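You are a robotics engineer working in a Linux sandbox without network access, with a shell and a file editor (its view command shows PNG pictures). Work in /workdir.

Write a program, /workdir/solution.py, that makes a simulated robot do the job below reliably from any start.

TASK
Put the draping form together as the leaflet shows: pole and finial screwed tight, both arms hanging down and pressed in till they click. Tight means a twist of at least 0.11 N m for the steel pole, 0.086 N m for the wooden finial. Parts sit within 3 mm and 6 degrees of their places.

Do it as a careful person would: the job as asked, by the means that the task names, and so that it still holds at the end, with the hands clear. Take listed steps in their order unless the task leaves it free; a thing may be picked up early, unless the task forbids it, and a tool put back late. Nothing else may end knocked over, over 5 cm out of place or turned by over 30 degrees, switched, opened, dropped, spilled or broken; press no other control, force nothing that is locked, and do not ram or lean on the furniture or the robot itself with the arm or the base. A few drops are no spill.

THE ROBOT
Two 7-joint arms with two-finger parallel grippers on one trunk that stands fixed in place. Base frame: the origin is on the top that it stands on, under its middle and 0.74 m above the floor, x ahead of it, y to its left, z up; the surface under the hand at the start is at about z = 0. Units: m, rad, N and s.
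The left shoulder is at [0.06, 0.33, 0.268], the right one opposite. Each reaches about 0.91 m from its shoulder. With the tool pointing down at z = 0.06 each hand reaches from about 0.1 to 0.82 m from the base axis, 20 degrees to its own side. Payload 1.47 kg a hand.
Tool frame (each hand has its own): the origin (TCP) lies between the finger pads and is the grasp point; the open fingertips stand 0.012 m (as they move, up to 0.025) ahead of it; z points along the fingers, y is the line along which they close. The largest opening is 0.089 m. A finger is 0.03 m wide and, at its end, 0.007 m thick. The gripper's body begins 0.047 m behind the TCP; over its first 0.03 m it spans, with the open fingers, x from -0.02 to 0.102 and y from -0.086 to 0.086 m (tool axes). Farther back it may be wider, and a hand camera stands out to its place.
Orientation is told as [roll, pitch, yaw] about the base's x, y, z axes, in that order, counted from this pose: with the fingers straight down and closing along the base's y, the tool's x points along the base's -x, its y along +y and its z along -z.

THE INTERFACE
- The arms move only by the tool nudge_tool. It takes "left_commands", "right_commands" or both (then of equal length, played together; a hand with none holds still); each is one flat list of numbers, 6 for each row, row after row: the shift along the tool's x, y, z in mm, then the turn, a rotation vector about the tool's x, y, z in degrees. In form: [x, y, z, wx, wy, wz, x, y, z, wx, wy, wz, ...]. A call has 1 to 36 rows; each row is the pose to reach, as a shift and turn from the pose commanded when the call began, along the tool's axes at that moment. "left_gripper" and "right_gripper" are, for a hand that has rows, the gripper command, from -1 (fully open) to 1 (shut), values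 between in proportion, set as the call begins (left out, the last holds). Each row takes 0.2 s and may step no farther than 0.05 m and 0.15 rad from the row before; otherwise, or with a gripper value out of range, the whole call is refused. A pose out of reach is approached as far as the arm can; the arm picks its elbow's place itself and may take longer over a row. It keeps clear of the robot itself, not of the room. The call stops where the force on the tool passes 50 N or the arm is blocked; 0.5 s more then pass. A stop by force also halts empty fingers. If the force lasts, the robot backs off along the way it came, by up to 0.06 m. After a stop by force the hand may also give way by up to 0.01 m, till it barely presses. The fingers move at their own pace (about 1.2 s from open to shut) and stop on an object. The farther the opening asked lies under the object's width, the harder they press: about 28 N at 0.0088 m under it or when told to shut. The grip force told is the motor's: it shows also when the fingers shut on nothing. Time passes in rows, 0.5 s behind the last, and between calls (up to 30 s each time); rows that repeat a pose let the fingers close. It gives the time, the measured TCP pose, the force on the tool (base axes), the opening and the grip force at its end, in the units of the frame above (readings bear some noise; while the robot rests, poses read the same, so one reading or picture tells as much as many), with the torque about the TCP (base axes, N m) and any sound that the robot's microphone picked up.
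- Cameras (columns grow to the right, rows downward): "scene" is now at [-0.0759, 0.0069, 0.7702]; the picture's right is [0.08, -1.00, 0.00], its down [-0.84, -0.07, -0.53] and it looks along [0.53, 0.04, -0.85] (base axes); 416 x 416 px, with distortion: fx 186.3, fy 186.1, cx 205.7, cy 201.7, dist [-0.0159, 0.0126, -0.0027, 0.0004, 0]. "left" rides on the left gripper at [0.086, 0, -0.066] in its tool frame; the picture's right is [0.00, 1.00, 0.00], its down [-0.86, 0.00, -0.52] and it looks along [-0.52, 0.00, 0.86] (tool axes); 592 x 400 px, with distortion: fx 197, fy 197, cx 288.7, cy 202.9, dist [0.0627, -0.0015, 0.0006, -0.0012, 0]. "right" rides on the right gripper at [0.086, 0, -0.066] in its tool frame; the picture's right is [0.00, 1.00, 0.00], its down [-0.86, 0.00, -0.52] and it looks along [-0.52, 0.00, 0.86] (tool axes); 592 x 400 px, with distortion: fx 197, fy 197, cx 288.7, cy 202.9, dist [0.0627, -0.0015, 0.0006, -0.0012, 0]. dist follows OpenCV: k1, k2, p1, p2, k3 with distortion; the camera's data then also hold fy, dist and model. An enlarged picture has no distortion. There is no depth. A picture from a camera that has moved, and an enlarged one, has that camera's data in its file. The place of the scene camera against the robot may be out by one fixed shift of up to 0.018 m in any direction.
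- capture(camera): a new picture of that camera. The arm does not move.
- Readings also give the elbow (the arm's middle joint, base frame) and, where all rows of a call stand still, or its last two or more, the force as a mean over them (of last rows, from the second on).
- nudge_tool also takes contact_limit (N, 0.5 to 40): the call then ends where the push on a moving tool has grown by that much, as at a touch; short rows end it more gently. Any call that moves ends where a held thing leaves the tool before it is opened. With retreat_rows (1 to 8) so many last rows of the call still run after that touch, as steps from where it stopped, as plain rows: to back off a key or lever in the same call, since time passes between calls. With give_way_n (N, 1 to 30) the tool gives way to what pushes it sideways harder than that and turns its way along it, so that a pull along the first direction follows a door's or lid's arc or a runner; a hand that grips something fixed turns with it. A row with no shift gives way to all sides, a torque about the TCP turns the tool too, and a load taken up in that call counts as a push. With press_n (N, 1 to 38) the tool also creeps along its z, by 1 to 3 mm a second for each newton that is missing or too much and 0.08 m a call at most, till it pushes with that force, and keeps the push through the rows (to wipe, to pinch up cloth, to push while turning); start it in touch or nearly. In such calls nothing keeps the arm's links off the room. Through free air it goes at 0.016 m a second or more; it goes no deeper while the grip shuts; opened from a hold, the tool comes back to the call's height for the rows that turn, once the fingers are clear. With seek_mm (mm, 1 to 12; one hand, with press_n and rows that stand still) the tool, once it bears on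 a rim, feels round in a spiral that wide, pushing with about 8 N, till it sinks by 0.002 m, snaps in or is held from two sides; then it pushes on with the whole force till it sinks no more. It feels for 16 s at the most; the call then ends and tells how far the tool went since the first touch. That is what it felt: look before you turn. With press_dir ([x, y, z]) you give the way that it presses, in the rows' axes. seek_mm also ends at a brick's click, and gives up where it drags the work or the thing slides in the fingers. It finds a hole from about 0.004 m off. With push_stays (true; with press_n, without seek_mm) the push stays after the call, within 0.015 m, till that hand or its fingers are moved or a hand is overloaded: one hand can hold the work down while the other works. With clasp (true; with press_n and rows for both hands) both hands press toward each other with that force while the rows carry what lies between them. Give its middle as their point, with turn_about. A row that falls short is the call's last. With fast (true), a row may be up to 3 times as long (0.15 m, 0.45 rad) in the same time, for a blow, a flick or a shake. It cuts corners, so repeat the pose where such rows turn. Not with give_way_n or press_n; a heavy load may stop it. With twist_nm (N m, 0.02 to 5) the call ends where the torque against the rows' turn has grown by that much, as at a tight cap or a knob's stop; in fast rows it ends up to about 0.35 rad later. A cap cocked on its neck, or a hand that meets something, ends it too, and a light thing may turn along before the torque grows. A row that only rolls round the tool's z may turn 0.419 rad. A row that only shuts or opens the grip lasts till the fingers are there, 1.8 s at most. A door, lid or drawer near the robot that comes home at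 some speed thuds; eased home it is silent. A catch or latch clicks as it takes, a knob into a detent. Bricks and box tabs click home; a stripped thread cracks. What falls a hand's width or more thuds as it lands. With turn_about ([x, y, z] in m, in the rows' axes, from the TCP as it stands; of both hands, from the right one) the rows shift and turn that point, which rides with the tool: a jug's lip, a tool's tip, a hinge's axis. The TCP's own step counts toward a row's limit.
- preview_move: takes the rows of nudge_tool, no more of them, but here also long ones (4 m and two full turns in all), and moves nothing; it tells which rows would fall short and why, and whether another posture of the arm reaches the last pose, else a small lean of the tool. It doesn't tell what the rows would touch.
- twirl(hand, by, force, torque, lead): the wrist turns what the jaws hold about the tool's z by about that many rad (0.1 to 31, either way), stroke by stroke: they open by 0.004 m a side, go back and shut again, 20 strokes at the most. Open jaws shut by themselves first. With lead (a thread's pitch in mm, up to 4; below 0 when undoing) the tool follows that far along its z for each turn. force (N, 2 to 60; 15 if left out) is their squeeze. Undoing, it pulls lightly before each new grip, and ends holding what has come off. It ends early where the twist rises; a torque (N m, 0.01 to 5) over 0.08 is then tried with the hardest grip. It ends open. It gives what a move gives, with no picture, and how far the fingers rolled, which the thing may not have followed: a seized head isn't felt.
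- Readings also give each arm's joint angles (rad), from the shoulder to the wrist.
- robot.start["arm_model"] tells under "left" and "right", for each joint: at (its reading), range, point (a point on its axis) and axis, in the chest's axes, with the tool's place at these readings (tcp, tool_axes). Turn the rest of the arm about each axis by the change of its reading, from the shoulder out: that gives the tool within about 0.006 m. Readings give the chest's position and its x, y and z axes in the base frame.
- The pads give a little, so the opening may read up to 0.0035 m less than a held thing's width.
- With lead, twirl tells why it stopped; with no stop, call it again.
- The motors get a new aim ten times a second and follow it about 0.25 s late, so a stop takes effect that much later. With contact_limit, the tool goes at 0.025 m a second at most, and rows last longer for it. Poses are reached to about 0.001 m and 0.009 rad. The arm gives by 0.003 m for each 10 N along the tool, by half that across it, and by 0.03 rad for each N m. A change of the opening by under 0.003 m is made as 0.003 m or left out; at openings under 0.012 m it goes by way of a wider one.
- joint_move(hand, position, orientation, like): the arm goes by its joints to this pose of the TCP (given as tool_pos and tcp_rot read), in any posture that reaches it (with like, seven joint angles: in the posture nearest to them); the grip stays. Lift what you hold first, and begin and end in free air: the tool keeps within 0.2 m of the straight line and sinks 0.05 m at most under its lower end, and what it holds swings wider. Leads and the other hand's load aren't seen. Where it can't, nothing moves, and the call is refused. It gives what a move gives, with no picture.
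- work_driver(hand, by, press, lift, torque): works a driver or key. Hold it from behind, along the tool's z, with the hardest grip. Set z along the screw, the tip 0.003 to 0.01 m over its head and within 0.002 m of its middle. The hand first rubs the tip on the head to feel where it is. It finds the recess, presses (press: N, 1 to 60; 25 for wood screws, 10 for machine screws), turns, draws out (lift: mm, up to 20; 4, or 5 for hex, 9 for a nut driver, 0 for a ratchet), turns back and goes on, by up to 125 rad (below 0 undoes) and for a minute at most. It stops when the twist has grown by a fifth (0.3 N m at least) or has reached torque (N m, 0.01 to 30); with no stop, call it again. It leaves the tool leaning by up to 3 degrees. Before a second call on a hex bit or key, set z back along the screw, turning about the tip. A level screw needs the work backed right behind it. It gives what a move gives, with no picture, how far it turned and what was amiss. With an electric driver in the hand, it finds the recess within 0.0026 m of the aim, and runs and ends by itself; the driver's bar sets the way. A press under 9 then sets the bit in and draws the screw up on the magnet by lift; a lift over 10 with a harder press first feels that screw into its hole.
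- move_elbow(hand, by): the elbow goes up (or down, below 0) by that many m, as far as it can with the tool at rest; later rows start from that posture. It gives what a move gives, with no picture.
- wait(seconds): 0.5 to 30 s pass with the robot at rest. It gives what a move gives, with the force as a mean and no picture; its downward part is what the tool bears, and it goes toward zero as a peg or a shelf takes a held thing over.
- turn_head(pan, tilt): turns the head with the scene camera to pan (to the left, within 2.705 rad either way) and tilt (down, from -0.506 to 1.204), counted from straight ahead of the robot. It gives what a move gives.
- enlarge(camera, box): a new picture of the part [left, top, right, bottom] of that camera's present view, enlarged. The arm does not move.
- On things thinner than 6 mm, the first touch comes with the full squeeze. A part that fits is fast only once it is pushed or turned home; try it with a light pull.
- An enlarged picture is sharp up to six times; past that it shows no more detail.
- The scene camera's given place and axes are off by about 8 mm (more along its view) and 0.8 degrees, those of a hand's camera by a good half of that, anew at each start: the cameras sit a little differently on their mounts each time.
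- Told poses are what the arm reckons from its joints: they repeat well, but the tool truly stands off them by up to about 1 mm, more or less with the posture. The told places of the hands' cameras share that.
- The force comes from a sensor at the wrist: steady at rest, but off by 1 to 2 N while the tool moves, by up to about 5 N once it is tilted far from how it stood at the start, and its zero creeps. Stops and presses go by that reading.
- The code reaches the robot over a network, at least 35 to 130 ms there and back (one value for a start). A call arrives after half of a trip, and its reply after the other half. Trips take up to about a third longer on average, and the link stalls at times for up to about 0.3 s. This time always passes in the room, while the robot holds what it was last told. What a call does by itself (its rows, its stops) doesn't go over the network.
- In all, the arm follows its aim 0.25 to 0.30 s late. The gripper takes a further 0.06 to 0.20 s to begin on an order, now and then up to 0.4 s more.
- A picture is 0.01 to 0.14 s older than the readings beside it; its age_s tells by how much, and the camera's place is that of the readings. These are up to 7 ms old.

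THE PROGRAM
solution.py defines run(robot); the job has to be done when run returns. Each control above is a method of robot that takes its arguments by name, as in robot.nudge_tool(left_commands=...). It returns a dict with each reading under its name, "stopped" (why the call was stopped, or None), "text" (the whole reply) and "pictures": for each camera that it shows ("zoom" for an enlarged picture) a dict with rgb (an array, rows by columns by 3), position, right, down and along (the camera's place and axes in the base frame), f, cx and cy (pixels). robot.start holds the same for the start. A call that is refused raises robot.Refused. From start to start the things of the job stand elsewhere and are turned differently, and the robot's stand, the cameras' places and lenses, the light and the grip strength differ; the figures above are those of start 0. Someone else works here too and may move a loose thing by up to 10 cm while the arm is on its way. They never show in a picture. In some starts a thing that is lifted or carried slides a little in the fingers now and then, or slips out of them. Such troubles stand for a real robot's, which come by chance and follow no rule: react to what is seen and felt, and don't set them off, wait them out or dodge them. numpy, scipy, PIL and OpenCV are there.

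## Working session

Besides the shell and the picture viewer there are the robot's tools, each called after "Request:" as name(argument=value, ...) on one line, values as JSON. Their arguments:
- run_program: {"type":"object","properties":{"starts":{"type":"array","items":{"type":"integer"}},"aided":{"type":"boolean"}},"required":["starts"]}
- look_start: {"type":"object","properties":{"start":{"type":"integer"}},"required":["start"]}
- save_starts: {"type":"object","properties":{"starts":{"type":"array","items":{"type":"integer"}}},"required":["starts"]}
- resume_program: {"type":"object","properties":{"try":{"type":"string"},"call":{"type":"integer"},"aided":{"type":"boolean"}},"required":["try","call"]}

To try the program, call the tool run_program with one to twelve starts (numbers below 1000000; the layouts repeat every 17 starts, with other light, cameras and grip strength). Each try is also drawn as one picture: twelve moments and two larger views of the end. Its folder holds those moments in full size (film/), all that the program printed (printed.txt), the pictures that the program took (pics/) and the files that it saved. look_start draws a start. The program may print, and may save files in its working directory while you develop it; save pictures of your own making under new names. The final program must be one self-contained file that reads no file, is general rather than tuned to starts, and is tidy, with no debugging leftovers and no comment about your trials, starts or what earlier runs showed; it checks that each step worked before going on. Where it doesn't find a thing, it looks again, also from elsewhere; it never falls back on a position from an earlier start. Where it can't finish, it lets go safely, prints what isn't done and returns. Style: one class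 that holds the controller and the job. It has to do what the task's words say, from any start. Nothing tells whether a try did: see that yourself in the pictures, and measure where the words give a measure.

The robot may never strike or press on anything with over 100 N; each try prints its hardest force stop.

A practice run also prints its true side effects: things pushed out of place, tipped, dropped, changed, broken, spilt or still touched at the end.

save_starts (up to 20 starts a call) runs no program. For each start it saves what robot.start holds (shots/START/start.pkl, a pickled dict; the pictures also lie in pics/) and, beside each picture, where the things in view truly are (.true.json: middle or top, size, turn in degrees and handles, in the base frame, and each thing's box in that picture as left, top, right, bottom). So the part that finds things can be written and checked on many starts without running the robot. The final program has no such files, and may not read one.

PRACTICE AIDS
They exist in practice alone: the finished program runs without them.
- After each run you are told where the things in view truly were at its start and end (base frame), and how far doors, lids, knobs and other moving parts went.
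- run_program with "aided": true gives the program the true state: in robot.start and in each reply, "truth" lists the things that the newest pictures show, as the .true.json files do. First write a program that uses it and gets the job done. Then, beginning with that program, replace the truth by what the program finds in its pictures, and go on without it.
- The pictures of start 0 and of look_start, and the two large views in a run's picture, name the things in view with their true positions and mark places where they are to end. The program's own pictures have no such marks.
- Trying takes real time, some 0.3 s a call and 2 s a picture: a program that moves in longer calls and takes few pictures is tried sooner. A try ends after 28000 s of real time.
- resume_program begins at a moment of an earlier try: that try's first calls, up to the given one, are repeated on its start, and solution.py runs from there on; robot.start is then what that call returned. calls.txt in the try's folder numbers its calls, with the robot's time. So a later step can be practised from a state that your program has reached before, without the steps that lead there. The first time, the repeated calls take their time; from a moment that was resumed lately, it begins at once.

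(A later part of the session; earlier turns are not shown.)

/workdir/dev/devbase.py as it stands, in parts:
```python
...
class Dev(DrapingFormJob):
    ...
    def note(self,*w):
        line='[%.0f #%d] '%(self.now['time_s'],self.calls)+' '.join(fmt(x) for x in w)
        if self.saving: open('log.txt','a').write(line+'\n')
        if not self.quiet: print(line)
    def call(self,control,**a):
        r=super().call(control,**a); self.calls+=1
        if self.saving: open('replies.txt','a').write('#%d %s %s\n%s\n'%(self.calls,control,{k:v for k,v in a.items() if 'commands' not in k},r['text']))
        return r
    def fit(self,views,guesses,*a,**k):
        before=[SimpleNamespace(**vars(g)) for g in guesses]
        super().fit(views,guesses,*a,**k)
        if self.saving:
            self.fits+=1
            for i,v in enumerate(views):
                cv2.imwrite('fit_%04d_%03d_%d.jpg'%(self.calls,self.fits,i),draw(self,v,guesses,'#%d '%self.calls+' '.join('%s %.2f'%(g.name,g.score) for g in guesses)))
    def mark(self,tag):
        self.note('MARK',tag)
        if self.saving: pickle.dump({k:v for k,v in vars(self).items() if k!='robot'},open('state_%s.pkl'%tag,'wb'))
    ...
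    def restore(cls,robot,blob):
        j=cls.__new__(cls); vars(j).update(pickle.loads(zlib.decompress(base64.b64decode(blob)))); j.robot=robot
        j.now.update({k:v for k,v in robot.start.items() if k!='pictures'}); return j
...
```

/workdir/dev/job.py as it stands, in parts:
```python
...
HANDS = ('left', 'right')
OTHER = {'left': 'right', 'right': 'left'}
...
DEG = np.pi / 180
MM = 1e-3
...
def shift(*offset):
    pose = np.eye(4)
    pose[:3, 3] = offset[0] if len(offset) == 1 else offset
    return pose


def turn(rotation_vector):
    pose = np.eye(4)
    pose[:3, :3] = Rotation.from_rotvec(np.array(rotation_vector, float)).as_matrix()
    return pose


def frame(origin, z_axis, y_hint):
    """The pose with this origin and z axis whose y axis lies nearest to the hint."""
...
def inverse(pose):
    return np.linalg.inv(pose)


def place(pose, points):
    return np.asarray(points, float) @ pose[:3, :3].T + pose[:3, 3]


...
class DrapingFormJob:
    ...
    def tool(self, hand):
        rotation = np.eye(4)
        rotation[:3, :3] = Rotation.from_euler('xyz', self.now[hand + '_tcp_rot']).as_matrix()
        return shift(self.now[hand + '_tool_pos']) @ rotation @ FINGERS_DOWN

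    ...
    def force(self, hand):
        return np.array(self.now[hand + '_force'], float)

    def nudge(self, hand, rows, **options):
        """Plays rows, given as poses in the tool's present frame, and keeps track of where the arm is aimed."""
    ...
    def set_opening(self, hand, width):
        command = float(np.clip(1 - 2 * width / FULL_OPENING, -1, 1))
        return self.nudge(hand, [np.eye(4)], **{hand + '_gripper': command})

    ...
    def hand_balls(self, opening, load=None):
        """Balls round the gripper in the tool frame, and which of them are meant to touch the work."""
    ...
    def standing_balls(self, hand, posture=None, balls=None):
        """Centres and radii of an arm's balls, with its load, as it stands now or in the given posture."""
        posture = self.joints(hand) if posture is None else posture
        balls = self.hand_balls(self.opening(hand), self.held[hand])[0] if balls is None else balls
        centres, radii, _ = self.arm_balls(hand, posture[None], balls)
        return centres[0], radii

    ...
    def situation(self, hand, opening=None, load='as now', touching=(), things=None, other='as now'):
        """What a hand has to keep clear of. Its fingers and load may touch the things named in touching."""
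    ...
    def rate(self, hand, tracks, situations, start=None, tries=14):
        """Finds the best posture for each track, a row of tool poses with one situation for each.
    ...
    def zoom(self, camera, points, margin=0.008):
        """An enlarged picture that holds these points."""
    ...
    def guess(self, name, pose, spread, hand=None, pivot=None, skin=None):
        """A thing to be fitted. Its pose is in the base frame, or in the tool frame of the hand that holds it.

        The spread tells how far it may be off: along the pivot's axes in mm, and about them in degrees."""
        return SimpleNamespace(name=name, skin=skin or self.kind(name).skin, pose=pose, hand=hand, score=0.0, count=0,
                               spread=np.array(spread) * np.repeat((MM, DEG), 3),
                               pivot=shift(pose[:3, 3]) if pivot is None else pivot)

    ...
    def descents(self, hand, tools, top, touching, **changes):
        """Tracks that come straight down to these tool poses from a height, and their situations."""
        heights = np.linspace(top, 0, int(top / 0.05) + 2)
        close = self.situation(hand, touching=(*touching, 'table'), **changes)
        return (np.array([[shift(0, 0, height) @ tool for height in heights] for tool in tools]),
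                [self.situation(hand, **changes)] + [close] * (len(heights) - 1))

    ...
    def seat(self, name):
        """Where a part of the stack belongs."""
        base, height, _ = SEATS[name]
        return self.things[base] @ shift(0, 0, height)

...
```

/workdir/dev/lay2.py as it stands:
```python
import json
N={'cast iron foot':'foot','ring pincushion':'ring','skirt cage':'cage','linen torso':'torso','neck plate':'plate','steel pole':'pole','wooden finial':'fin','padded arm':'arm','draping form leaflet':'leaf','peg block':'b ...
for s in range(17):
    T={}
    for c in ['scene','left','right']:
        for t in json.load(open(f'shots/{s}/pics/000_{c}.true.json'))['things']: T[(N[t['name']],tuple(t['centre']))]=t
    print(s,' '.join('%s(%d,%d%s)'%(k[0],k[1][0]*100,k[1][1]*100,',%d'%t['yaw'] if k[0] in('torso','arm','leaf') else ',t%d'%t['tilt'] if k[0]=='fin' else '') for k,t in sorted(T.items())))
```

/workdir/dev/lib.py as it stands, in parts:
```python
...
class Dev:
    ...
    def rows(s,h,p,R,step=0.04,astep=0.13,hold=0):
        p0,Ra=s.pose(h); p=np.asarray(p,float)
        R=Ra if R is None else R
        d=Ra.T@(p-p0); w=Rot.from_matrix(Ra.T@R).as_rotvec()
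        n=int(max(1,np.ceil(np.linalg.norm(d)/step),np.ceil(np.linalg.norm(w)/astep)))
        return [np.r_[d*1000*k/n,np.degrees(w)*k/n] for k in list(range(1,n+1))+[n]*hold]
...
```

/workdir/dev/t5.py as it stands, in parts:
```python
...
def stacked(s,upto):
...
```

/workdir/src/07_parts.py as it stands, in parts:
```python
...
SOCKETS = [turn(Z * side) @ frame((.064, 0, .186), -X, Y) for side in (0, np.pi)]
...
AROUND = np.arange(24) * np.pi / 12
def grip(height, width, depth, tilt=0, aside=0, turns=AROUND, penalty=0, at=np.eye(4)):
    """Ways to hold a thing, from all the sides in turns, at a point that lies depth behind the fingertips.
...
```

```bash
cd /workdir; cat src/60_job.py dev/devbase.py dev/e5.py dev/e6.py dev/build.py dev/tools.py dev/t5.py dev/mont.py
```

```text
    # ---- The job ----

    def bring(self, name):
        """Takes a part of the stack and lowers it onto its seat; gives the hand, which still holds it."""
        choice = self.choose_grip(name)
        if choice is None:
            raise Setback(f'the {name} is out of reach')
        hand, grip = choice
        self.take(hand, name, grip)
        self.mark(name + '_taken')
        tracks, situations = self.seat_plan(hand, name, self.held[hand][1])
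        if self.go_to_best(hand, tracks, situations) is None:
            raise Setback(f'the {name} cannot be brought to its seat')
        entry = SEATS[name][2]
        for height in (self.gap(hand), entry + 0.008):
            self.hover(hand, height)
            tip = place(self.seat(name), (0, 0, entry + (0.062 if name == 'cage' else 0)))
            views = [self.zoom(hand, self.form_points()), self.zoom(hand, [tip, self.load_pose(hand)[:3, 3]], 0.03)]
            self.line_up(hand, views)
        self.hover(hand, entry + 0.005)
        self.mark(name + '_over')
        self.lower(hand, -0.002)
        return hand, grip

    def stack(self, name):
        hand, grip = self.bring(name)
        self.let_go(hand, grip.width, SEATS[name][2] + 0.03 if name in ('ring', 'cage') else 0.07)
        self.things[name] = frame(self.seat(name)[:3, 3], Z, self.things[name][:3, 1])
        self.form.append(name)

    def screw_pole(self):
        hand, grip = self.bring('pole')
        for _ in range(2):
            reply = self.call('twirl', hand=hand, by=31, force=60, torque=0.07, lead=1.25)
            self.note('twirl', reply['stopped'], reply['fingers rolled'])
            if reply['stopped']:
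                break
        self.aims[hand] = self.tool(hand)
        self.let_go(hand, grip.width, 0.07)
        self.things['pole'] = self.seat('pole')
        self.form.append('pole')
        self.look_at_form(hand)
        self.mark('pole_on')
        self.tighten_pole(hand)

    def tighten_pole(self, hand):
        """Takes the pole by its collar and swings the hand round it till the twist is well over what is asked."""
        axis = shift(self.things['pole'][:3, 3])
        swings = [axis @ turn(-Z * angle) @ inverse(axis) for angle in (0, 0.3, 0.6)]
        grasps = np.concatenate([self.things['pole'] @ grip.tools for grip in GRIPS['collar']])
        away = [unit(grasp[:3, 2] * (-1, -1, 0)) * 0.05 + 0.04 * Z for grasp in grasps]
        tracks = [[shift(back) @ grasp, shift(back / 3) @ grasp] + [swing @ grasp for swing in swings]
                  + [swings[-1] @ shift(back) @ grasp] for grasp, back in zip(grasps, away)]
        self.set_opening(hand, 0.047)
        index = self.go_to_best(hand, tracks, [self.situation(hand)] + [self.situation(hand, touching=self.form)] * 5)
        if index is None:
            raise Setback('the collar of the pole is out of reach')
        self.glide(hand, tracks[index][1], rest=1)
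        before = self.things['foot']
        self.look_at_form(hand)
        axis = shift(self.things['pole'][:3, 3])
        grasp = self.things['foot'] @ inverse(before) @ grasps[index]
        self.glide(hand, grasp, step=0.005, rest=1, contact_limit=6)
        self.steer(hand, (0, 0, 0), grasp[:3, 3])
        twists, unloaded = [0.0, 0.0], self.twist_about(hand, axis[:3, 3])
        self.set_opening(hand, 0)
        while len(twists) < 17 and min(twists[-2:]) < 0.2:
            self.glide(hand, axis @ turn(-Z * 0.04) @ inverse(axis) @ self.aims[hand], rest=1)
            twists.append(self.twist_about(hand, axis[:3, 3]) - unloaded)
        self.note('collar', index, np.array(twists), self.force(hand))
        self.set_opening(hand, 0.047)
        self.slide(hand, unit(self.tool(hand)[:3, 2] * (-1, -1, 0)) * 0.05 + 0.04 * Z)

    def twist_about(self, hand, point):
        """The torque on the tool about an upright axis through a point."""
        return (self.now[hand + '_torque'] + np.cross(self.tool(hand)[:3, 3] - point, self.force(hand)))[2]

    def stand_finial_up(self):
        """Tips the lying finial upright on the table, in as many regrasps as that takes."""
        for _ in range(6):
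            pose = self.things['finial']
            tilt = angle_between(pose[:3, 2], Z)
            self.note('finial tilt', tilt / DEG)
            if tilt < 0.3:
                return
            level = shift(place(pose, (0, 0, .023))) @ turn(Z * bearing(pose[:3, 2]))
            for goal in (FINIAL_TILTS[int(tilt > 1.8)], tilt):
                change = (tilt - goal) / DEG
                grips = [grip(0, .027, .006, side * lean, aside, [np.pi * (side < 0)], at=inverse(pose) @ level)
                         for lean in change / 2 + np.arange(-18, 19, 6) + 1e-3 for side in (1, -1)
                         for aside in [np.clip((abs(lean) - abs(lean - change) * (goal > 0)) / 50, -1, 1) * 0.006]]
                if self.relocate('finial', grips, turn(-level[:3, 1] * change * DEG) @ pose):
                    break
            else:
                break
        raise Setback('the finial could not be stood up')

    def hold_plan(self, hand, grips, torso=None, **changes):
        """Tracks that bring the open fingers straight on to the torso, and their situations."""
        tools = np.concatenate([(self.things['torso'] if torso is None else torso) @ grip.tools for grip in grips])
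        opening = self.opening_for(grips[0].width) * (grips[0].width > 0)
        close = self.situation(hand, opening, None, self.form, **changes)
        return (np.array([[tool @ shift(0, 0, -back) for back in (0.075, 0.035, 0)] for tool in tools]),
                [self.situation(hand, opening, None, **changes), close, close])

    def upper_guess(self, spread):
        names = self.form[self.form.index('torso'):]
        torso = self.things['torso']
        skin = joined(*[moved(self.kind(name).skin, inverse(torso) @ self.things[name]) for name in names])
        return self.guess('top', torso, spread, skin=skin, pivot=shift(place(torso, (0, 0, 0.15))))

    def move_upper(self, torso):
        change = torso @ inverse(self.things['torso'])
        self.things.update({name: change @ self.things[name] for name in self.form[self.form.index('torso'):]})

    def hold_torso(self, hand, grips, penalties=0, **changes):
        self.set_opening(hand, self.opening_for(grips[0].width))
        tracks, situations = self.hold_plan(hand, grips, **changes)
        index = self.go_to_best(hand, tracks, situations, penalties)
        if index is None:
            raise Setback('the torso cannot be held')
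        grasp = inverse(self.things['torso']) @ tracks[index][-1]
        self.glide(hand, tracks[index][0], rest=1)
        upper = self.upper_guess((2, 2, .5, .5, .5, 3))
        self.fit([self.zoom(hand, place(self.things['torso'], PARTS['torso'].points))], [upper])
        self.note('upper', upper.score, upper.count, (upper.pose - self.things['torso'])[:3, 3] / MM, rotation_vector(upper.pose @ inverse(self.things['torso'])) / DEG)
        self.move_upper(upper.pose)
        goal = self.things['torso'] @ grasp
        self.glide(hand, goal @ shift(0, 0, -0.03))
        reply = self.glide(hand, goal, step=0.005, rest=1, contact_limit=4)
        self.steer(hand, (0, 0, 0), goal[:3, 3])
        before = self.force(hand)
        self.set_opening(hand, 0)
        self.note('holding', index, reply['stopped'], self.opening(hand), self.force(hand) - before)

    def bar_shoulder(self, hand):
        """Puts the shut fingers in the way of the torso's shoulder, so that it cannot spin on the pole."""
        self.set_opening(hand, 0)
        tracks, situations = self.hold_plan(hand, GRIPS['stop'], other=self.swept_balls(OTHER[hand], self.gap(OTHER[hand])))
        index = self.go_to_best(hand, tracks, situations)
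        if index is None:
            raise Setback('the torso cannot be kept from spinning')
        self.glide(hand, tracks[index][1])
        reply = self.glide(hand, tracks[index][2], step=0.005, contact_limit=3)
        self.note('bar', index, reply['stopped'])

    def release_torso(self, hand):
        self.set_opening(hand, self.opening_for(self.opening(hand)))
        self.glide(hand, self.aims[hand] @ shift(0, 0, -0.075))

    def swept_balls(self, hand, drop):
        """The balls of an arm whose hand spins about its axis, this far below where it is."""
        balls = self.hand_balls(0.036)[0]
        balls = np.vstack([np.c_[place(shift(0, 0, drop) @ turn(Z * angle), balls[:, :3]), balls[:, 3]] for angle in AROUND[::2]])
        return self.standing_balls(hand, balls=balls)

    def screw_finial(self):
        self.stand_finial_up()
        self.mark('finial_up')
        hand, grip = self.choose_grip('finial')
        self.take(hand, 'finial', grip)
        self.go_to_best(hand, *self.seat_plan(hand, 'finial', self.held[hand][1]))
        self.bar_shoulder(OTHER[hand])
        for height in (0.025, 0.014):
            self.hover(hand, height)
            load, upper = self.load_guess(hand), self.upper_guess((2, 2, .5, .3, .3, 3))
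            self.fit([self.zoom(hand, place(self.seat('finial'), [(0, 0, -.06), (0, 0, .06)]), 0.02)], [load, upper])
            self.note('line up', load.score, upper.score, (upper.pose - self.things['torso'])[:3, 3] / MM, (load.pose - self.held[hand][1])[:3, 3] / MM, load.pose[:3, 2])
            self.move_upper(upper.pose)
            self.held[hand] = 'finial', load.pose
        self.hover(hand, 0.012)
        self.lower(hand, -0.002)
        self.mark('finial_on')
        for _ in range(2):
            reply = self.call('twirl', hand=hand, by=31, force=60, torque=0.07, lead=1.0)
            self.note('twirl', reply['stopped'], reply['fingers rolled'], self.tool(hand)[:3, 3] / MM)
            if reply['stopped']:
                break
        self.mark('finial_twirled')
import pickle, time, base64, zlib, traceback
np.set_printoptions(precision=4, suppress=True, linewidth=160)
NAMES={'cast iron foot':'foot','ring pincushion':'ring','skirt cage':'cage','linen torso':'torso','neck plate':'plate','steel pole':'pole','wooden finial':'finial','padded arm':'arm','draping form leaflet':'leaflet','peg block':'block'}
def bright(rgb): return np.ascontiguousarray((255*(rgb[:,:,::-1]/255.)**.7).astype(np.uint8))
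def draw(j,view,guesses,label='',sc=1):
    im=bright(view.rgb)
    if sc!=1: im=cv2.resize(im,None,fx=sc,fy=sc,interpolation=cv2.INTER_CUBIC)
    P=[inverse(j.eye(view))@(view.tools[g.hand]@g.pose if g.hand else g.pose) for g in guesses]
    B=[place(p,g.skin.triangles) for p,g in zip(P,guesses)]
    for k,(g,p) in enumerate(zip(guesses,P)):
        e,s,n=j.outline(view,g.skin,p,B[:k]+B[k+1:]+j.screens(view)*(g.name!='fingers'))
        E=g.skin.edges[e]; uv=j.pixels(view.lens,place(p,E[:,0]+s[:,None]*(E[:,1]-E[:,0])))
        for u in (uv+.5)*sc-.5: cv2.circle(im,tuple(np.rint(u*16).astype(int)),10,[(0,0,255),(0,255,0),(255,0,255)][k%3],-1,cv2.LINE_AA,4)
    cv2.putText(im,label,(3,14),0,.45,(0,255,255),1)
    return im
def fmt(x):
    if isinstance(x,np.ndarray): return '['+' '.join('%.4g'%v for v in np.round(x,4).ravel() if 1)+']' if np.abs(x).max()<1.0 else '['+' '.join('%.2f'%v for v in x.ravel())+']'
    if isinstance(x,(float,np.floating)): return '%.4g'%x
    return str(x)
class Dev(DrapingFormJob):
    calls=0; fits=0; saving=True; quiet=False
    def note(self,*w):
        line='[%.0f #%d] '%(self.now['time_s'],self.calls)+' '.join(fmt(x) for x in w)
        if self.saving: open('log.txt','a').write(line+'\n')
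        if not self.quiet: print(line)
    def call(self,control,**a):
        r=super().call(control,**a); self.calls+=1
        if self.saving: open('replies.txt','a').write('#%d %s %s\n%s\n'%(self.calls,control,{k:v for k,v in a.items() if 'commands' not in k},r['text']))
        return r
    def fit(self,views,guesses,*a,**k):
        before=[SimpleNamespace(**vars(g)) for g in guesses]
        super().fit(views,guesses,*a,**k)
        if self.saving:
            self.fits+=1
            for i,v in enumerate(views):
                cv2.imwrite('fit_%04d_%03d_%d.jpg'%(self.calls,self.fits,i),draw(self,v,guesses,'#%d '%self.calls+' '.join('%s %.2f'%(g.name,g.score) for g in guesses)))
    def mark(self,tag):
        self.note('MARK',tag)
        if self.saving: pickle.dump({k:v for k,v in vars(self).items() if k!='robot'},open('state_%s.pkl'%tag,'wb'))
    @classmethod
    def restore(cls,robot,blob):
        j=cls.__new__(cls); vars(j).update(pickle.loads(zlib.decompress(base64.b64decode(blob)))); j.robot=robot
        j.now.update({k:v for k,v in robot.start.items() if k!='pictures'}); return j
    def load_truth(self):
        k=0
        for t in self.now['truth']:
            n=NAMES[t['name']]
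            if n=='arm': k+=1; n='arm %d'%k
            z=t['foot_top_z'][0] if n=='pole' else t['centre'][2] if n=='finial' else 0
            self.things[n]=shift(t['centre'][0],t['centre'][1],z)@turn(Z*t['yaw']*DEG)@(LYING_ARM if n[:3]=='arm' else np.eye(4))
        L=self.things['leaflet']
        self.walls=[box((-2,.13,0),(2,1,2),L),box((.9,-2,0),(2,2,2),L)]
    def from_truth(self,name):
        self.capture('scene')
        t=[t for t in self.now['truth'] if NAMES[t['name']]==name][0]
        self.things[name]=shift(t['centre'][0],t['centre'][1],0)@turn(Z*t['yaw']*DEG)
        if name=='finial':
            c=np.array(t['centre']); h='left' if c[1]>self.things['foot'][1,3] else 'right'; self.park(OTHER[h])
            vs=[self.look_at(h,c,.035,self.lookouts(c,[.2],[60*DEG,75*DEG],AROUND),[name])]; G=[]; s=self.saving; self.saving=False
            for a in AROUND[::2]:
                T=self.resting(name,turn(Z*a)@turn(Y*t['tilt']*DEG),c); G.append(self.guess(name,T,(4,4,.5,3,3,15),pivot=shift(c))); self.fit(vs,G[-1:],(30,20,14,8,4,2.5))
            self.saving=s; g=max(G,key=lambda g:g.score); self.note('finial',g.score,g.pose[:3,2]); self.things[name]=g.pose
def run(robot):
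    j=Dev(robot); j.load_truth()
    for h in HANDS: j.glide(h,shift(0,0,.45-j.tool(h)[2,3])@j.tool(h),step=.04)
    j.park('left'); j.calibrate('right'); j.park('right'); j.calibrate('left')
    j.mark('cal')
    j.screw_pole(); j.mark('pole')
    for n in ('ring','cage','torso','plate'): j.stack(n); j.mark(n)
def run(robot):
    j=Dev.restore(robot,STATE)
    j.screw_finial(); h='right'
    j.aims[h]=j.tool(h); j.nudge(h,[turn(-Z*.3*k) for k in range(1,4)]); t0=j.now[h+'_torque'][2]
    j.set_opening(h,0)
    for k in range(16):
        r=j.nudge(h,[turn(Z*.05)]*2); j.note(k,r[h+'_torque'][2]-t0,j.force(h),j.force('left'),r['text'].split('head pan')[1].split('\n')[1:])
    j.mark('tight')
import sys,glob,base64,zlib
parts=[open(f).read() for f in sorted(glob.glob('/workdir/src/*.py'))]
s=''.join(parts)
open('/workdir/dev/job.py','w').write(s)
for f in sys.argv[1:]:
    s+='\n\n'+('STATE=%r\n'%base64.b64encode(zlib.compress(open(f,'rb').read())) if f.endswith('.pkl') else open(f).read())
open('/workdir/solution.py','w').write(s)
compile(s,'solution.py','exec')
import sys,pickle,json,time
sys.path.insert(0,'/workdir/dev')
exec(open('/workdir/dev/job.py').read()); exec(open('/workdir/dev/devbase.py').read())
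def offline(s=9):
    st=pickle.load(open(f'/workdir/shots/{s%17}/start.pkl','rb')); st['truth']=json.load(open(f'/workdir/shots/{s%17}/pics/000_scene.true.json'))['things']
    return Dev(SimpleNamespace(start=st))
Dev.saving=False
def sheet(ims,cols,out='/workdir/dev/a.png',sc=1):
    h=max(i.shape[0] for i in ims);w=max(i.shape[1] for i in ims)
    M=np.zeros(((len(ims)+cols-1)//cols*h,cols*w,3),np.uint8)
    for k,i in enumerate(ims): M[k//cols*h:k//cols*h+i.shape[0],k%cols*w:k%cols*w+i.shape[1]]=i
    cv2.imwrite(out,cv2.resize(M,None,fx=sc,fy=sc,interpolation=cv2.INTER_AREA) if sc!=1 else M)
def section(j,view,T,r0,r1,z0,z1,k,grid=5,label='',side=None):
    """picture laid on the plane through the z axis of T that faces the camera; mm, k px per mm"""
    eye=j.eye(view); c=place(inverse(T),eye[:3,3]); x=unit(np.cross(Z,c)) if side is None else side
    rs=np.arange(r0,r1,1/k); zs=np.arange(z1,z0,-1/k)
    pts=(rs[None,:,None]*x+zs[:,None,None]*Z)*MM
    uv=j.pixels(view.lens,place(inverse(eye)@T,pts)).astype('f')
    im=cv2.remap(bright(view.rgb),uv[...,0],uv[...,1],cv2.INTER_CUBIC); ov=im.copy()
    for r in np.arange(np.ceil(r0/grid)*grid,r1,grid):
        cv2.line(ov,(int((r-r0)*k),0),(int((r-r0)*k),9999),(0,255,255),1)
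        if r%(2*grid)==0: cv2.putText(im,'%d'%r,(int((r-r0)*k)-6,len(zs)-3),0,.35,(0,0,255),1)
    for z in np.arange(np.ceil(z0/grid)*grid,z1,grid):
        cv2.line(ov,(0,int((z1-z)*k)),(9999,int((z1-z)*k)),(0,255,255),1)
        if z%(2*grid)==0: cv2.putText(im,'%d'%z,(0,int((z1-z)*k)+3),0,.35,(0,0,255),1)
    im=cv2.addWeighted(im,.8,ov,.2,0); cv2.putText(im,label+' el%.0f'%(90-angle_between(c-Z*(z0+z1)/2*MM,Z)/DEG),(25,12),0,.4,(255,255,255),1)
    return im
exec(open('/workdir/dev/tools.py').read())
def stacked(s,upto):
    j=offline(s); j.quiet=True
    T={}
    for c in ['scene','left','right']:
        for t in json.load(open(f'/workdir/shots/{s}/pics/000_{c}.true.json'))['things']: T[(t['name'],tuple(t['centre']))]=t
    j.now['truth']=list(T.values()); j.load_truth()
    for n in ['pole','ring','cage','torso','plate','finial'][:upto]: j.things[n]=j.seat(n); j.form.append(n)
    return j
import sys,cv2,numpy as np,os
out,cols,scale=sys.argv[1],int(sys.argv[2]),float(sys.argv[3])
ims=[cv2.imread(f) for f in sys.argv[4:]]
g=float(os.environ.get('G',1))
if g!=1: ims=[(255*(i/255.)**g).astype(np.uint8) for i in ims]
if os.environ.get('R'): ims=[np.ascontiguousarray(i[::-1,::-1]) for i in ims]
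ims=[cv2.resize(i,None,fx=scale,fy=scale,interpolation=cv2.INTER_CUBIC if scale>1 else cv2.INTER_AREA) for i in ims]
h=max(i.shape[0] for i in ims);w=max(i.shape[1] for i in ims)
rows=(len(ims)+cols-1)//cols
M=np.zeros((rows*h,cols*w,3),np.uint8)
for k,(i,f) in enumerate(zip(ims,sys.argv[4:])):
    cv2.putText(i,f.split('/')[-1][:-4],(3,14),0,0.45,(0,255,255),1)
    M[k//cols*h:k//cols*h+i.shape[0],k%cols*w:k%cols*w+i.shape[1]]=i
cv2.imwrite(out,M)
```

View /workdir/start0/pics/000_scene.png

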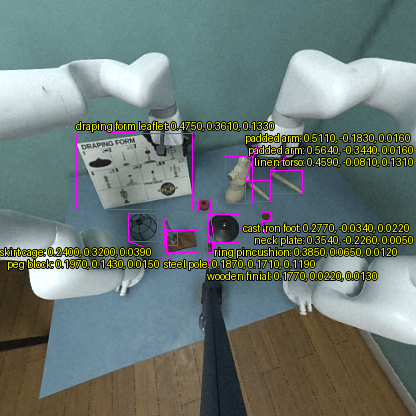

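```bash
cd /workdir/runs/017_start9; ls . pics film | head -80; tail -45 log.txt | cut -c1-220; grep -A22 '^#334 ' replies.txt | cut -c1-400
```

```text
.:
calls.txt
film
film.png
fit_0305_041_0.jpg
fit_0307_042_0.jpg
fit_0312_043_0.jpg
fit_0324_044_0.jpg
fit_0329_045_0.jpg
log.txt
pics
printed.txt
replies.txt
solution.py
state_finial_on.pkl
state_finial_twirled.pkl
state_finial_up.pkl
state_tight.pkl

film:
00_363s.png
01_383s.png
02_404s.png
03_426s.png
04_449s.png
05_474s.png
06_474s.png
07_499s.png
08_526s.png
09_594s.png
10_661s.png
11_680s.png

pics:
338_zoom.json
338_zoom.png
346_zoom.json
346_zoom.png
348_zoom.json
348_zoom.png
353_zoom.json
353_zoom.png
366_zoom.json
366_zoom.png
371_zoom.json
371_zoom.png
[475 #297] finial tilt 0.9154
[475 #297] MARK finial_up
[475 #297]   option finial left inf
[475 #297]   option finial right 2.481
[475 #297]   best left 32 32 1.177 [-1.12 -0.51 0.05 1.71 0.03 1.95 -1.06]
[483 #301]   best right 24 24 1.157 [0.17 0.44 0.11 1.82 -0.04 0.89 0.93]
[489 #305] close look finial 1 153 [-0.51 -1.18 -0.40]
[490 #307] close look finial 0.9902 170 [-0.1104 -0.0718 -0.1002]
[495 #310] closed finial 0.0263 23.1 [0.2 -0.4 0.1] [-0.2948 -0.3941 0.0322]
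[497 #311] lifted finial 0.0263 [0.2 -0.4 -0.2]
[497 #312] load finial 1 149 [-0.0363 0.0299 0.2692] [0.0347 0.0507 -0.0007]
[497 #312]   best right 24 24 1.34 [0.46 -0.25 0.22 1.49 0.06 1.90 0.91]
[504 #315]   best left 84 23 0.6477 [-0.70 -0.58 0.64 2.40 1.43 1.86 -2.06]
[511 #319] bar 34 None
[516 #324] line up 0.989 0.7755 [0.3861 -0.062 -0.0374] [-0.3985 0.1214 -0.0951] [0.0005 0.0023 -1]
[520 #329] line up 0.977 0.8517 [0.1591 -0.1195 -0.0263] [0.351 0.0832 -0.0618] [0.0018 0.0034 -1]
[526 #334] lowered finial 6.187 [0.2 -0.1 0] [0.07 -0.02 0.01] [-0.3337 0.3662]
[526 #334] MARK finial_on
[594 #335] twirl None 17.63 [316.10 -85.50 461.70]
[661 #336] twirl None 16.58 [315.60 -84.30 461.10]
[661 #336] MARK finial_twirled
[665 #339] 0 0.01 [0.1 -0.4 0.1] [-0.3 0.6 -0.8] []
[666 #340] 1 0 [0.1 -0.3 0] [-0.3 0.8 -0.8] []
[667 #341] 2 0.01 [0 -0.4 0] [-0.3 0.7 -0.7] []
[668 #342] 3 0 [0.3 -0.4 0] [-0.3 0.7 -0.7] []
[669 #343] 4 0.01 [0 -0.3 0] [-0.1 0.7 -0.8] []
[670 #344] 5 0.02 [0.1 -0.4 -0.1] [-0.1 0.7 -0.6] []
[671 #345] 6 0.01 [-0.1 -0.3 -0.1] [0.1 0.5 -0.5] []
[672 #346] 7 0 [0.20 -1.00 -0.10] [-0.1 0.9 -0.7] []
[673 #347] 8 0.02 [0 -0.5 0.1] [-0.2 0.5 -0.6] []
[674 #348] 9 0.02 [0 -0.4 0] [0 0.5 -0.6] []
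[675 #349] 10 0.01 [0.3 -0.5 -0.1] [-0.1 0.9 -0.6] []
[676 #350] 11 0.02 [0 -0.3 0] [0 0.7 -0.6] []
[677 #351] 12 0 [0.50 -1.00 -0.20] [-0.1 0.8 -0.7] []
[678 #352] 13 0.02 [0.1 -0.3 0.2] [0 0.5 -0.5] []
[679 #353] 14 0.02 [0.2 -0.4 0.1] [0 0.5 -0.5] []
[680 #354] 15 0.02 [0.2 -0.5 0.2] [-0.1 0.8 -0.8] []
[680 #354] MARK tight
#334 nudge_tool {'contact_limit': 4}
time_s: 525.5
left_tool_pos: [0.3325, -0.0113, 0.3517]
left_tcp_rot: [0.004, 1.22, 1.363]
left_force: [-0.1, 0.4, -0.6]
left_torque: [-0.15, -0.01, -0.03]
left_grip_width: 0.0
left_finger_force: 19.3
left_joint angles: [-0.545, -0.586, 0.75, 2.447, 1.566, 1.667, -2.028]
left_elbow: [-0.033, 0.2321, 0.5329]
right_tool_pos: [0.3167, -0.0847, 0.4638]
right_tcp_rot: [-0.002, 0.004, 2.932]
right_force: [0.2, -0.1, 0.0]
right_torque: [0.07, -0.02, 0.01]
right_grip_width: 0.0263
right_finger_force: 23.6
right_joint angles: [0.449, -0.326, 0.232, 1.674, 0.073, 1.782, 0.894]
right_elbow: [0.014, -0.339, 0.5621]
right joints allow a turn about the tool's z of: [2.269, -4.189]
chest position: [-0.0001, 0.0002, 0.268]
chest axes: [[1.0, 0.0, 0.0], [0.0, 1.0, 0.0], [0.0, 0.0, 1.0]]
head pan, tilt: [0.023, 0.965]
stopped in row 4 (right hand): the force on the tool changed by as much as was asked; the commanded pose now lies on the row's line, as far along as the tool got
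```

```bash
cd /workdir; grep -A18 '^#335 ' runs/017_start9/replies.txt | cut -c1-500; grep -A18 '^#336 ' runs/017_start9/replies.txt | cut -c1-500; ls pics pics/* | head -30
```

```text
#335 twirl {'hand': 'right', 'by': 31, 'force': 60, 'torque': 0.07, 'lead': 1.0}
time_s: 593.8
left_tool_pos: [0.3325, -0.0113, 0.3517]
left_tcp_rot: [0.004, 1.22, 1.363]
left_force: [-0.1, 0.5, -0.7]
left_mean force: [-0.11, 0.46, -0.67]
left_torque: [-0.19, 0.0, -0.03]
left_grip_width: 0.0
left_finger_force: 19.5
left_joint angles: [-0.543, -0.586, 0.75, 2.447, 1.566, 1.665, -2.028]
left_elbow: [-0.033, 0.2321, 0.5329]
right_tool_pos: [0.3161, -0.0855, 0.4617]
right_tcp_rot: [0.011, -0.005, 0.994]
right_force: [0.3, -0.5, 0.1]
right_mean force: [0.17, -0.42, 0.02]
right_torque: [0.08, 0.04, 0.02]
right_grip_width: 0.0389
right_finger_force: 0.1
right_joint angles: [-0.094, -0.415, 0.586, 1.677, 0.244, 1.812, 2.656]
#336 twirl {'hand': 'right', 'by': 31, 'force': 60, 'torque': 0.07, 'lead': 1.0}
time_s: 661.4
left_tool_pos: [0.3325, -0.0112, 0.3517]
left_tcp_rot: [0.004, 1.22, 1.363]
left_force: [-0.2, 0.8, -0.9]
left_mean force: [-0.27, 0.72, -0.73]
left_torque: [-0.22, -0.01, 0.01]
left_grip_width: 0.0
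left_finger_force: 19.1
left_joint angles: [-0.541, -0.585, 0.749, 2.447, 1.564, 1.663, -2.028]
left_elbow: [-0.033, 0.2329, 0.5339]
right_tool_pos: [0.3156, -0.0843, 0.4611]
right_tcp_rot: [0.016, -0.012, 0.111]
right_force: [0.2, -0.4, 0.0]
right_mean force: [0.1, -0.36, 0.33]
right_torque: [0.06, 0.02, 0.03]
right_grip_width: 0.0389
right_finger_force: 0.0
right_joint angles: [-0.935, -0.873, 0.792, 1.635, 0.698, 2.079, 3.063]
pics:ls: cannot access 'pics/*': No such file or directory
```

```bash
cd /workdir; cat > dev/e6.py <<'EOF'
def run(robot):
    j=Dev.restore(robot,STATE); h='right'
    def look():
        g=j.guess('finial',j.seat('finial')@shift(0,0,.001),(2,2,3,1,1,0))
        j.fit([j.zoom(h,place(j.seat('finial'), [(0, 0, -.02), (0, 0, .05)]), 0.02)],[g])
        j.note('finial at',g.score,(g.pose-j.seat('finial'))[:3,3]/MM)
    j.set_opening(h,.04); look()
    r=j.call('twirl', hand=h, by=31, force=60, torque=0.07, lead=1.0)
    j.note('twirl', r['stopped'], r['fingers rolled'], j.tool(h)[:3, 3] / MM)
    j.aims[h]=j.tool(h); look(); j.mark('a')
    j.nudge(h,[turn(-Z*.3*k) for k in range(1,4)]); t0=j.now[h+'_torque'][2]
    j.set_opening(h,0)
    for k in range(16):
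        r=j.nudge(h,[turn(Z*.05)]*2); j.note(k,r[h+'_torque'][2]-t0,j.force(h),j.force('left'),r['text'].split('head pan')[1].split('\n')[1:])
    j.mark('tight')
EOF
python3 dev/build.py dev/devbase.py runs/017_start9/state_tight.pkl dev/e6.py
```

```text
(no output)
```

Request:
resume_program(try="017_start9", call=354, aided=true)

```text
start 9: the program ran to its end; ended at 727 s after 22 calls; force stops 0; side effects: form finial is still touched; form torso is still touched; picture: runs/018_start9/film.png
truly, at the start (base frame, m): cast iron foot middle [0.316, -0.084, 0.022], turned -147.0 degrees; ring pincushion middle [0.362, 0.118, 0.012], turned -50.0 degrees; skirt cage middle [0.248, 0.269, 0.039], turned -77.0 degrees; linen torso middle [0.549, -0.103, 0.131], turned -72.0 degrees; neck plate middle [0.441, 0.003, 0.005], turned 30.0 degrees; steel pole middle [0.136, 0.173, 0.119], turned -47.0 degrees; wooden finial middle [0.287, 0.069, 0.015], turned 72.0 degrees; padded arm middle [0.458, -0.34, 0.016], turned 128.0 degrees; padded arm middle [0.389, -0.255, 0.016], turned 124.0 degrees; draping form leaflet middle [0.514, 0.303, 0.133], turned -69.0 degrees; peg block middle [0.157, 0.151, 0.015], turned -47.0 degrees
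truly, at the end (base frame, m): cast iron foot middle [0.317, -0.084, 0.022], turned -149.0 degrees; ring pincushion middle [0.317, -0.084, 0.058], turned -117.0 degrees; skirt cage middle [0.316, -0.085, 0.131], turned -118.0 degrees; linen torso middle [0.314, -0.084, 0.302], turned -79.0 degrees; neck plate middle [0.316, -0.083, 0.42], turned -67.0 degrees; wooden finial middle [0.315, -0.084, 0.445], turned 109.0 degrees; padded arm middle [0.458, -0.34, 0.016], turned 128.0 degrees; padded arm middle [0.389, -0.255, 0.016], turned 124.0 degrees; peg block middle [0.157, 0.151, 0.015], turned -46.0 degrees; draping form leaflet middle [0.514, 0.303, 0.133], turned -69.0 degrees
[681 #356] finial at 0.9802 [1.48 1.03 1.04]
[709 #357] twirl the twist at the wrist rose to the torque asked for 2.566 [315.40 -85.00 461.50]
[709 #358] finial at 0.279 [-0.5338 0.0355 0.3809]
[709 #358] MARK a
[712 #361] 0 0.15 [-1.40 -0.50 2.80] [2.00 0.30 -1.10] []
[713 #362] 1 0.19 [-1.90 -0.80 3.30] [2.90 0.70 -1.90] []
[714 #363] 2 0.22 [-2.40 -0.30 3.20] [3.00 -0.10 -1.50] []
[715 #364] 3 0.2 [-2.40 -0.60 3.10] [3.10 0.20 -1.50] []
[716 #365] 4 0.18 [-2.10 -1.40 0.70] [2.70 1.30 -1.90] []
[717 #366] 5 0.24 [-2.60 -1.40 0.90] [3.70 1.20 -2.00] []
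[718 #367] 6 0.24 [-2.70 -1.60 0.70] [3.80 1.40 -2.40] []
[719 #368] 7 0.25 [-2.60 -2.00 0.80] [3.60 1.70 -2.50] []
[720 #369] 8 0.28 [-2.70 -2.10 0.40] [4.20 1.80 -3.00] []
[721 #370] 9 0.27 [-2.80 -1.80 0.30] [4.10 1.60 -2.80] []
[722 #371] 10 0.27 [-2.30 -1.70 0.00] [3.90 1.70 -2.80] []
[723 #372] 11 0.21 [-2.00 -1.70 0.10] [3.10 1.50 -2.60] []
[724 #373] 12 0.21 [-2.40 -2.40 0.80] [3.20 2.30 -3.00] []
[725 #374] 13 0.25 [-2.50 -2.10 0.50] [3.60 1.80 -2.80] []
[726 #375] 14 0.28 [-2.60 -1.70 0.50] [3.90 1.60 -2.70] []
[727 #376] 15 0.27 [-2.20 -1.30 0.30] [4.00 1.30 -2.70] []
[727 #376] MARK tight
```

```bash
cd /workdir; cat > dev/t7.py <<'EOF'
exec(open('/workdir/dev/t5.py').read())
neck=grip(.2453,.037,.010,turns=[np.pi/2,-np.pi/2])
SH=[(tilt,side,grip(-.003,.026,.008,side*tilt,-.005*np.cos(tilt*DEG),[np.pi*(side<0)],at=frame((0,0,-.0129),X,Y))) for tilt in (50,70,90) for side in (1,-1)]
for s in map(int,sys.argv[1:]):
    j=stacked(s,6); t0=time.time()
    if 'foot' not in j.things: continue
    for n in list(j.things):
        if n[:3]=='arm': j.things[n]=None
    print('start',s,'foot',j.things['foot'][:2,3])
    for presser in HANDS:
        backer=OTHER[presser]; rows=[]
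        for a in AROUND[::2]:
            j.things['torso']=shift(j.things['torso'][:3,3])@turn(Z*a)
            tr,si=j.descents(backer,j.things['torso']@neck.tools,.075,j.form,opening=.059,load=None,other=None)
            P,C=j.rate(backer,tr[:,::-1],si[::-1])
            row=[C.min()]
            if np.isfinite(C.min()):
                other=j.standing_balls(backer,P[C.argmin()],j.hand_balls(.037)[0])
                for tilt,side,g in SH:
                    seat=j.things['torso']@SOCKETS[0]; load=('arm',inverse(g.tools[0]))
                    T=[[seat@shift(0,0,-b)@g.tools[0] for b in (.07,.03,0)]]
                    close=j.situation(presser,.048,load,j.form,other=other)
                    row.append(j.rate(presser,T,[j.situation(presser,.048,load,other=other),close,close])[1][0])
            rows.append(row+[np.inf]*(7-len(row)))
        R=np.array(rows)
        print(' ',presser,'back',''.join('%4.1f'%v if np.isfinite(v) else '   -' for v in R[:,0]))
        for k,(tilt,side,g) in enumerate(SH):
            if np.isfinite(R[:,k+1]).any(): print('      %4d '%(tilt*side),''.join('%4.1f'%v if np.isfinite(v) else '   -' for v in R[:,k+1]))
    print('  t',time.time()-t0)
EOF
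python3 dev/t7.py 9 0 4 2>&1 | cut -c1-120; python3 dev/lay2.py | cut -c1-260
```

```text
start 9 foot [ 0.316 -0.084]
  left back  2.3 2.2 2.2 2.1 2.4 2.3 2.3 2.2 2.2 2.2 2.4 2.3
        50     - 2.7 2.3 2.4 3.1 2.8 2.8 3.1   -   -   -   -
       -50     - 1.2 0.6 1.1 3.5 2.0 2.3 1.3   -   -   -   -
        70     -   - 0.5 1.5 3.6 2.2   -   -   -   -   -   -
       -70     -   - 0.7 1.7 3.7 2.0   -   -   -   -   -   -
        90     -   - 0.6 2.1   - 3.2   -   -   -   -   -   -
       -90     -   - 0.8 2.3   - 3.0   -   -   -   -   -   -
  right back  3.3 3.3 3.4 3.2 3.2 3.3 3.3 3.4 3.4 3.2 3.2 3.3
        50     -   -   -   -   - 2.8 3.7 5.1 5.6 3.2 2.3 2.7
       -50     -   -   -   -   - 0.7 1.6 4.9 3.7 1.5 0.8 1.1
        70     -   -   -   -   -   -   - 3.3   - 1.3 0.7 1.4
       -70     -   -   -   -   -   -   -   - 5.2 1.6 1.0 1.2
        90     -   -   -   -   -   -   -   -   - 2.0 0.9 1.3
       -90     -   -   -   -   -   -   -   -   - 2.1 1.0 1.8
  t 2.329819440841675
start 0 foot [ 0.277 -0.034]
  left back  2.2 2.1 2.1 2.1 2.2 2.2 2.2 2.2 2.1 2.1 2.3 2.3
        50     - 2.5 2.2 3.4 3.9 4.3   - 3.0   -   -   -   -
       -50     - 0.8 0.5 2.2 3.6 2.7   - 0.9   -   -   -   -
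        70     -   - 0.4 2.4   - 3.0   -   -   -   -   -   -
       -70     -   - 0.6 2.5   - 2.7   -   -   -   -   -   -
        90     -   - 0.5 3.5   -   -   -   -   -   -   -   -
       -90     -   - 0.8 3.7   -   -   -   -   -   -   -   -
  right back  2.3 2.4 2.4 2.2 2.3 2.3 2.3 2.4 2.4 2.2 2.3 2.3
        50     -   -   -   -   - 2.9   -   - 4.7 4.1 2.3 2.6
       -50     -   -   -   -   - 1.1   - 2.2 5.4 2.4 0.6 0.8
        70     -   -   -   -   -   -   - 5.2   - 2.3 0.4 0.8
       -70     -   -   -   -   -   -   - 5.3   - 2.4 0.7 1.0
        90     -   -   -   -   -   -   -   -   - 3.0 0.6 0.9
       -90     -   -   -   -   -   -   -   -   - 3.3 0.9 1.1
  t 2.1911780834198
start 4 foot [0.308 0.157]
  left back    -   -   -   -   -   -   -   -   -   -   -   -
  right back  2.2 2.2 2.4 2.4 2.3 2.3 2.2 2.3 2.4 2.4 2.3 2.3
        50     -   -   -   -   -   -   -   -   -   - 2.3 2.5
       -50     -   -   -   -   -   -   - 3.2   -   - 0.8 2.7
        70     -   -   -   -   -   -   -   -   - 4.1 0.4   -
       -70     -   -   -   -   -   -   -   -   - 3.0 0.7   -
        90     -   -   -   -   -   -   -   -   -   - 0.5   -
       -90     -   -   -   -   -   -   -   -   - 4.3 0.7   -
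  t 1.2177960872650146
0 arm(51,-18,138) arm(56,-34,143) blk(19,14) cage(24,32) fin(17,2,t80) foot(27,-3) leaf(47,36,-72) plate(35,-22) pole(18,17) ring(38,6) torso(45,-8,-43)
1 arm(8,-16,78) arm(21,-29,100) blk(23,33) cage(40,40) fin(14,7,t133) foot(28,12) leaf(62,20,-114) plate(12,-3) pole(24,36) ring(40,19) torso(26,-7,-119)
2 arm(40,-30,110) arm(52,-38,124) blk(21,9) cage(24,30) fin(28,7,t80) foot(39,-2) leaf(45,35,-60) plate(25,-6) pole(21,12) ring(30,17) torso(60,-11,0)
3 arm(39,-20,101) arm(55,-25,95) blk(16,10) cage(21,26) fin(38,12,t80) foot(25,-5) leaf(45,37,-69) plate(20,-23) pole(14,12) ring(28,16) torso(49,-4,-72)
4 arm(14,-19,90) arm(23,-13,30) blk(25,37) cage(43,49) fin(20,41,t80) foot(30,15) leaf(67,25,-114) plate(17,9) pole(26,40) ring(40,33) torso(39,-5,104)
5 arm(35,-33,122) arm(52,-36,92) blk(14,6) cage(23,31) fin(36,4,t133) foot(25,-8) leaf(51,30,-69) plate(35,-17) pole(14,9) ring(25,11) torso(52,-10,-58)
6 arm(11,-23,81) arm(18,-15,94) blk(22,27) cage(40,38) foot(17,8) leaf(62,20,-114) plate(14,-4) pole(24,29) ring(37,15) torso(36,-10,-105)
7 arm(19,-16,88) arm(19,-9,87) blk(33,30) cage(50,41) fin(19,10,t133) foot(35,10) leaf(65,35,-100) plate(19,18) pole(35,32) ring(27,46) torso(45,-9,17)
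8 arm(8,-16,61) arm(28,-17,53) blk(35,37) cage(49,44) fin(14,3,t133) foot(21,16) leaf(66,27,-109) plate(42,16) pole(36,40) ring(23,40) torso(39,3,-101)
9 arm(38,-25,124) arm(45,-34,128) blk(15,15) cage(24,26) fin(28,6,t133) foot(31,-8) leaf(51,30,-69) plate(44,0) pole(13,17) ring(36,11) torso(54,-10,-72)
10 arm(44,-25,88) arm(46,-39,69) blk(11,9) cage(18,25) fin(21,4,t80) foot(18,-13) leaf(51,30,-69) plate(25,-28) pole(10,11) ring(39,0) torso(51,-11,-66)
11 arm(40,-22,135) arm(45,-35,75) blk(21,16) cage(27,29) fin(18,1,t133) foot(34,-1) leaf(47,35,-65) plate(22,-10) pole(19,18) ring(37,14) torso(54,-9,55)
12 arm(20,-20,87) arm(25,-16,73) blk(26,34) cage(44,41) fin(30,22,t133) foot(16,11) leaf(69,28,-117) plate(23,-2) pole(27,36) ring(39,21) torso(43,-4,126)
13 arm(7,-18,28) arm(18,-20,56) blk(25,28) cage(41,40) fin(29,22,t133) foot(20,6) leaf(67,15,-114) plate(42,6) pole(27,30) ring(43,-1) torso(41,-20,125)
14 arm(35,-34,113) arm(46,-45,80) blk(17,-2) cage(24,16) fin(17,7,t133) foot(35,-8) leaf(50,24,-69) plate(21,-17) pole(17,0) ring(33,6) torso(56,-18,-49)
15 arm(39,-22,129) arm(45,-40,77) blk(15,0) cage(22,19) fin(49,1,t133) foot(36,-8) leaf(43,37,-60) plate(42,8) pole(12,2) ring(29,8) torso(59,-10,-141)
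16 arm(14,-12,95) arm(33,-16,83) blk(29,37) cage(48,42) fin(19,25,t78) foot(17,8) leaf(69,31,-112) plate(18,25) pole(30,40) ring(40,25) torso(43,-5,28)
```

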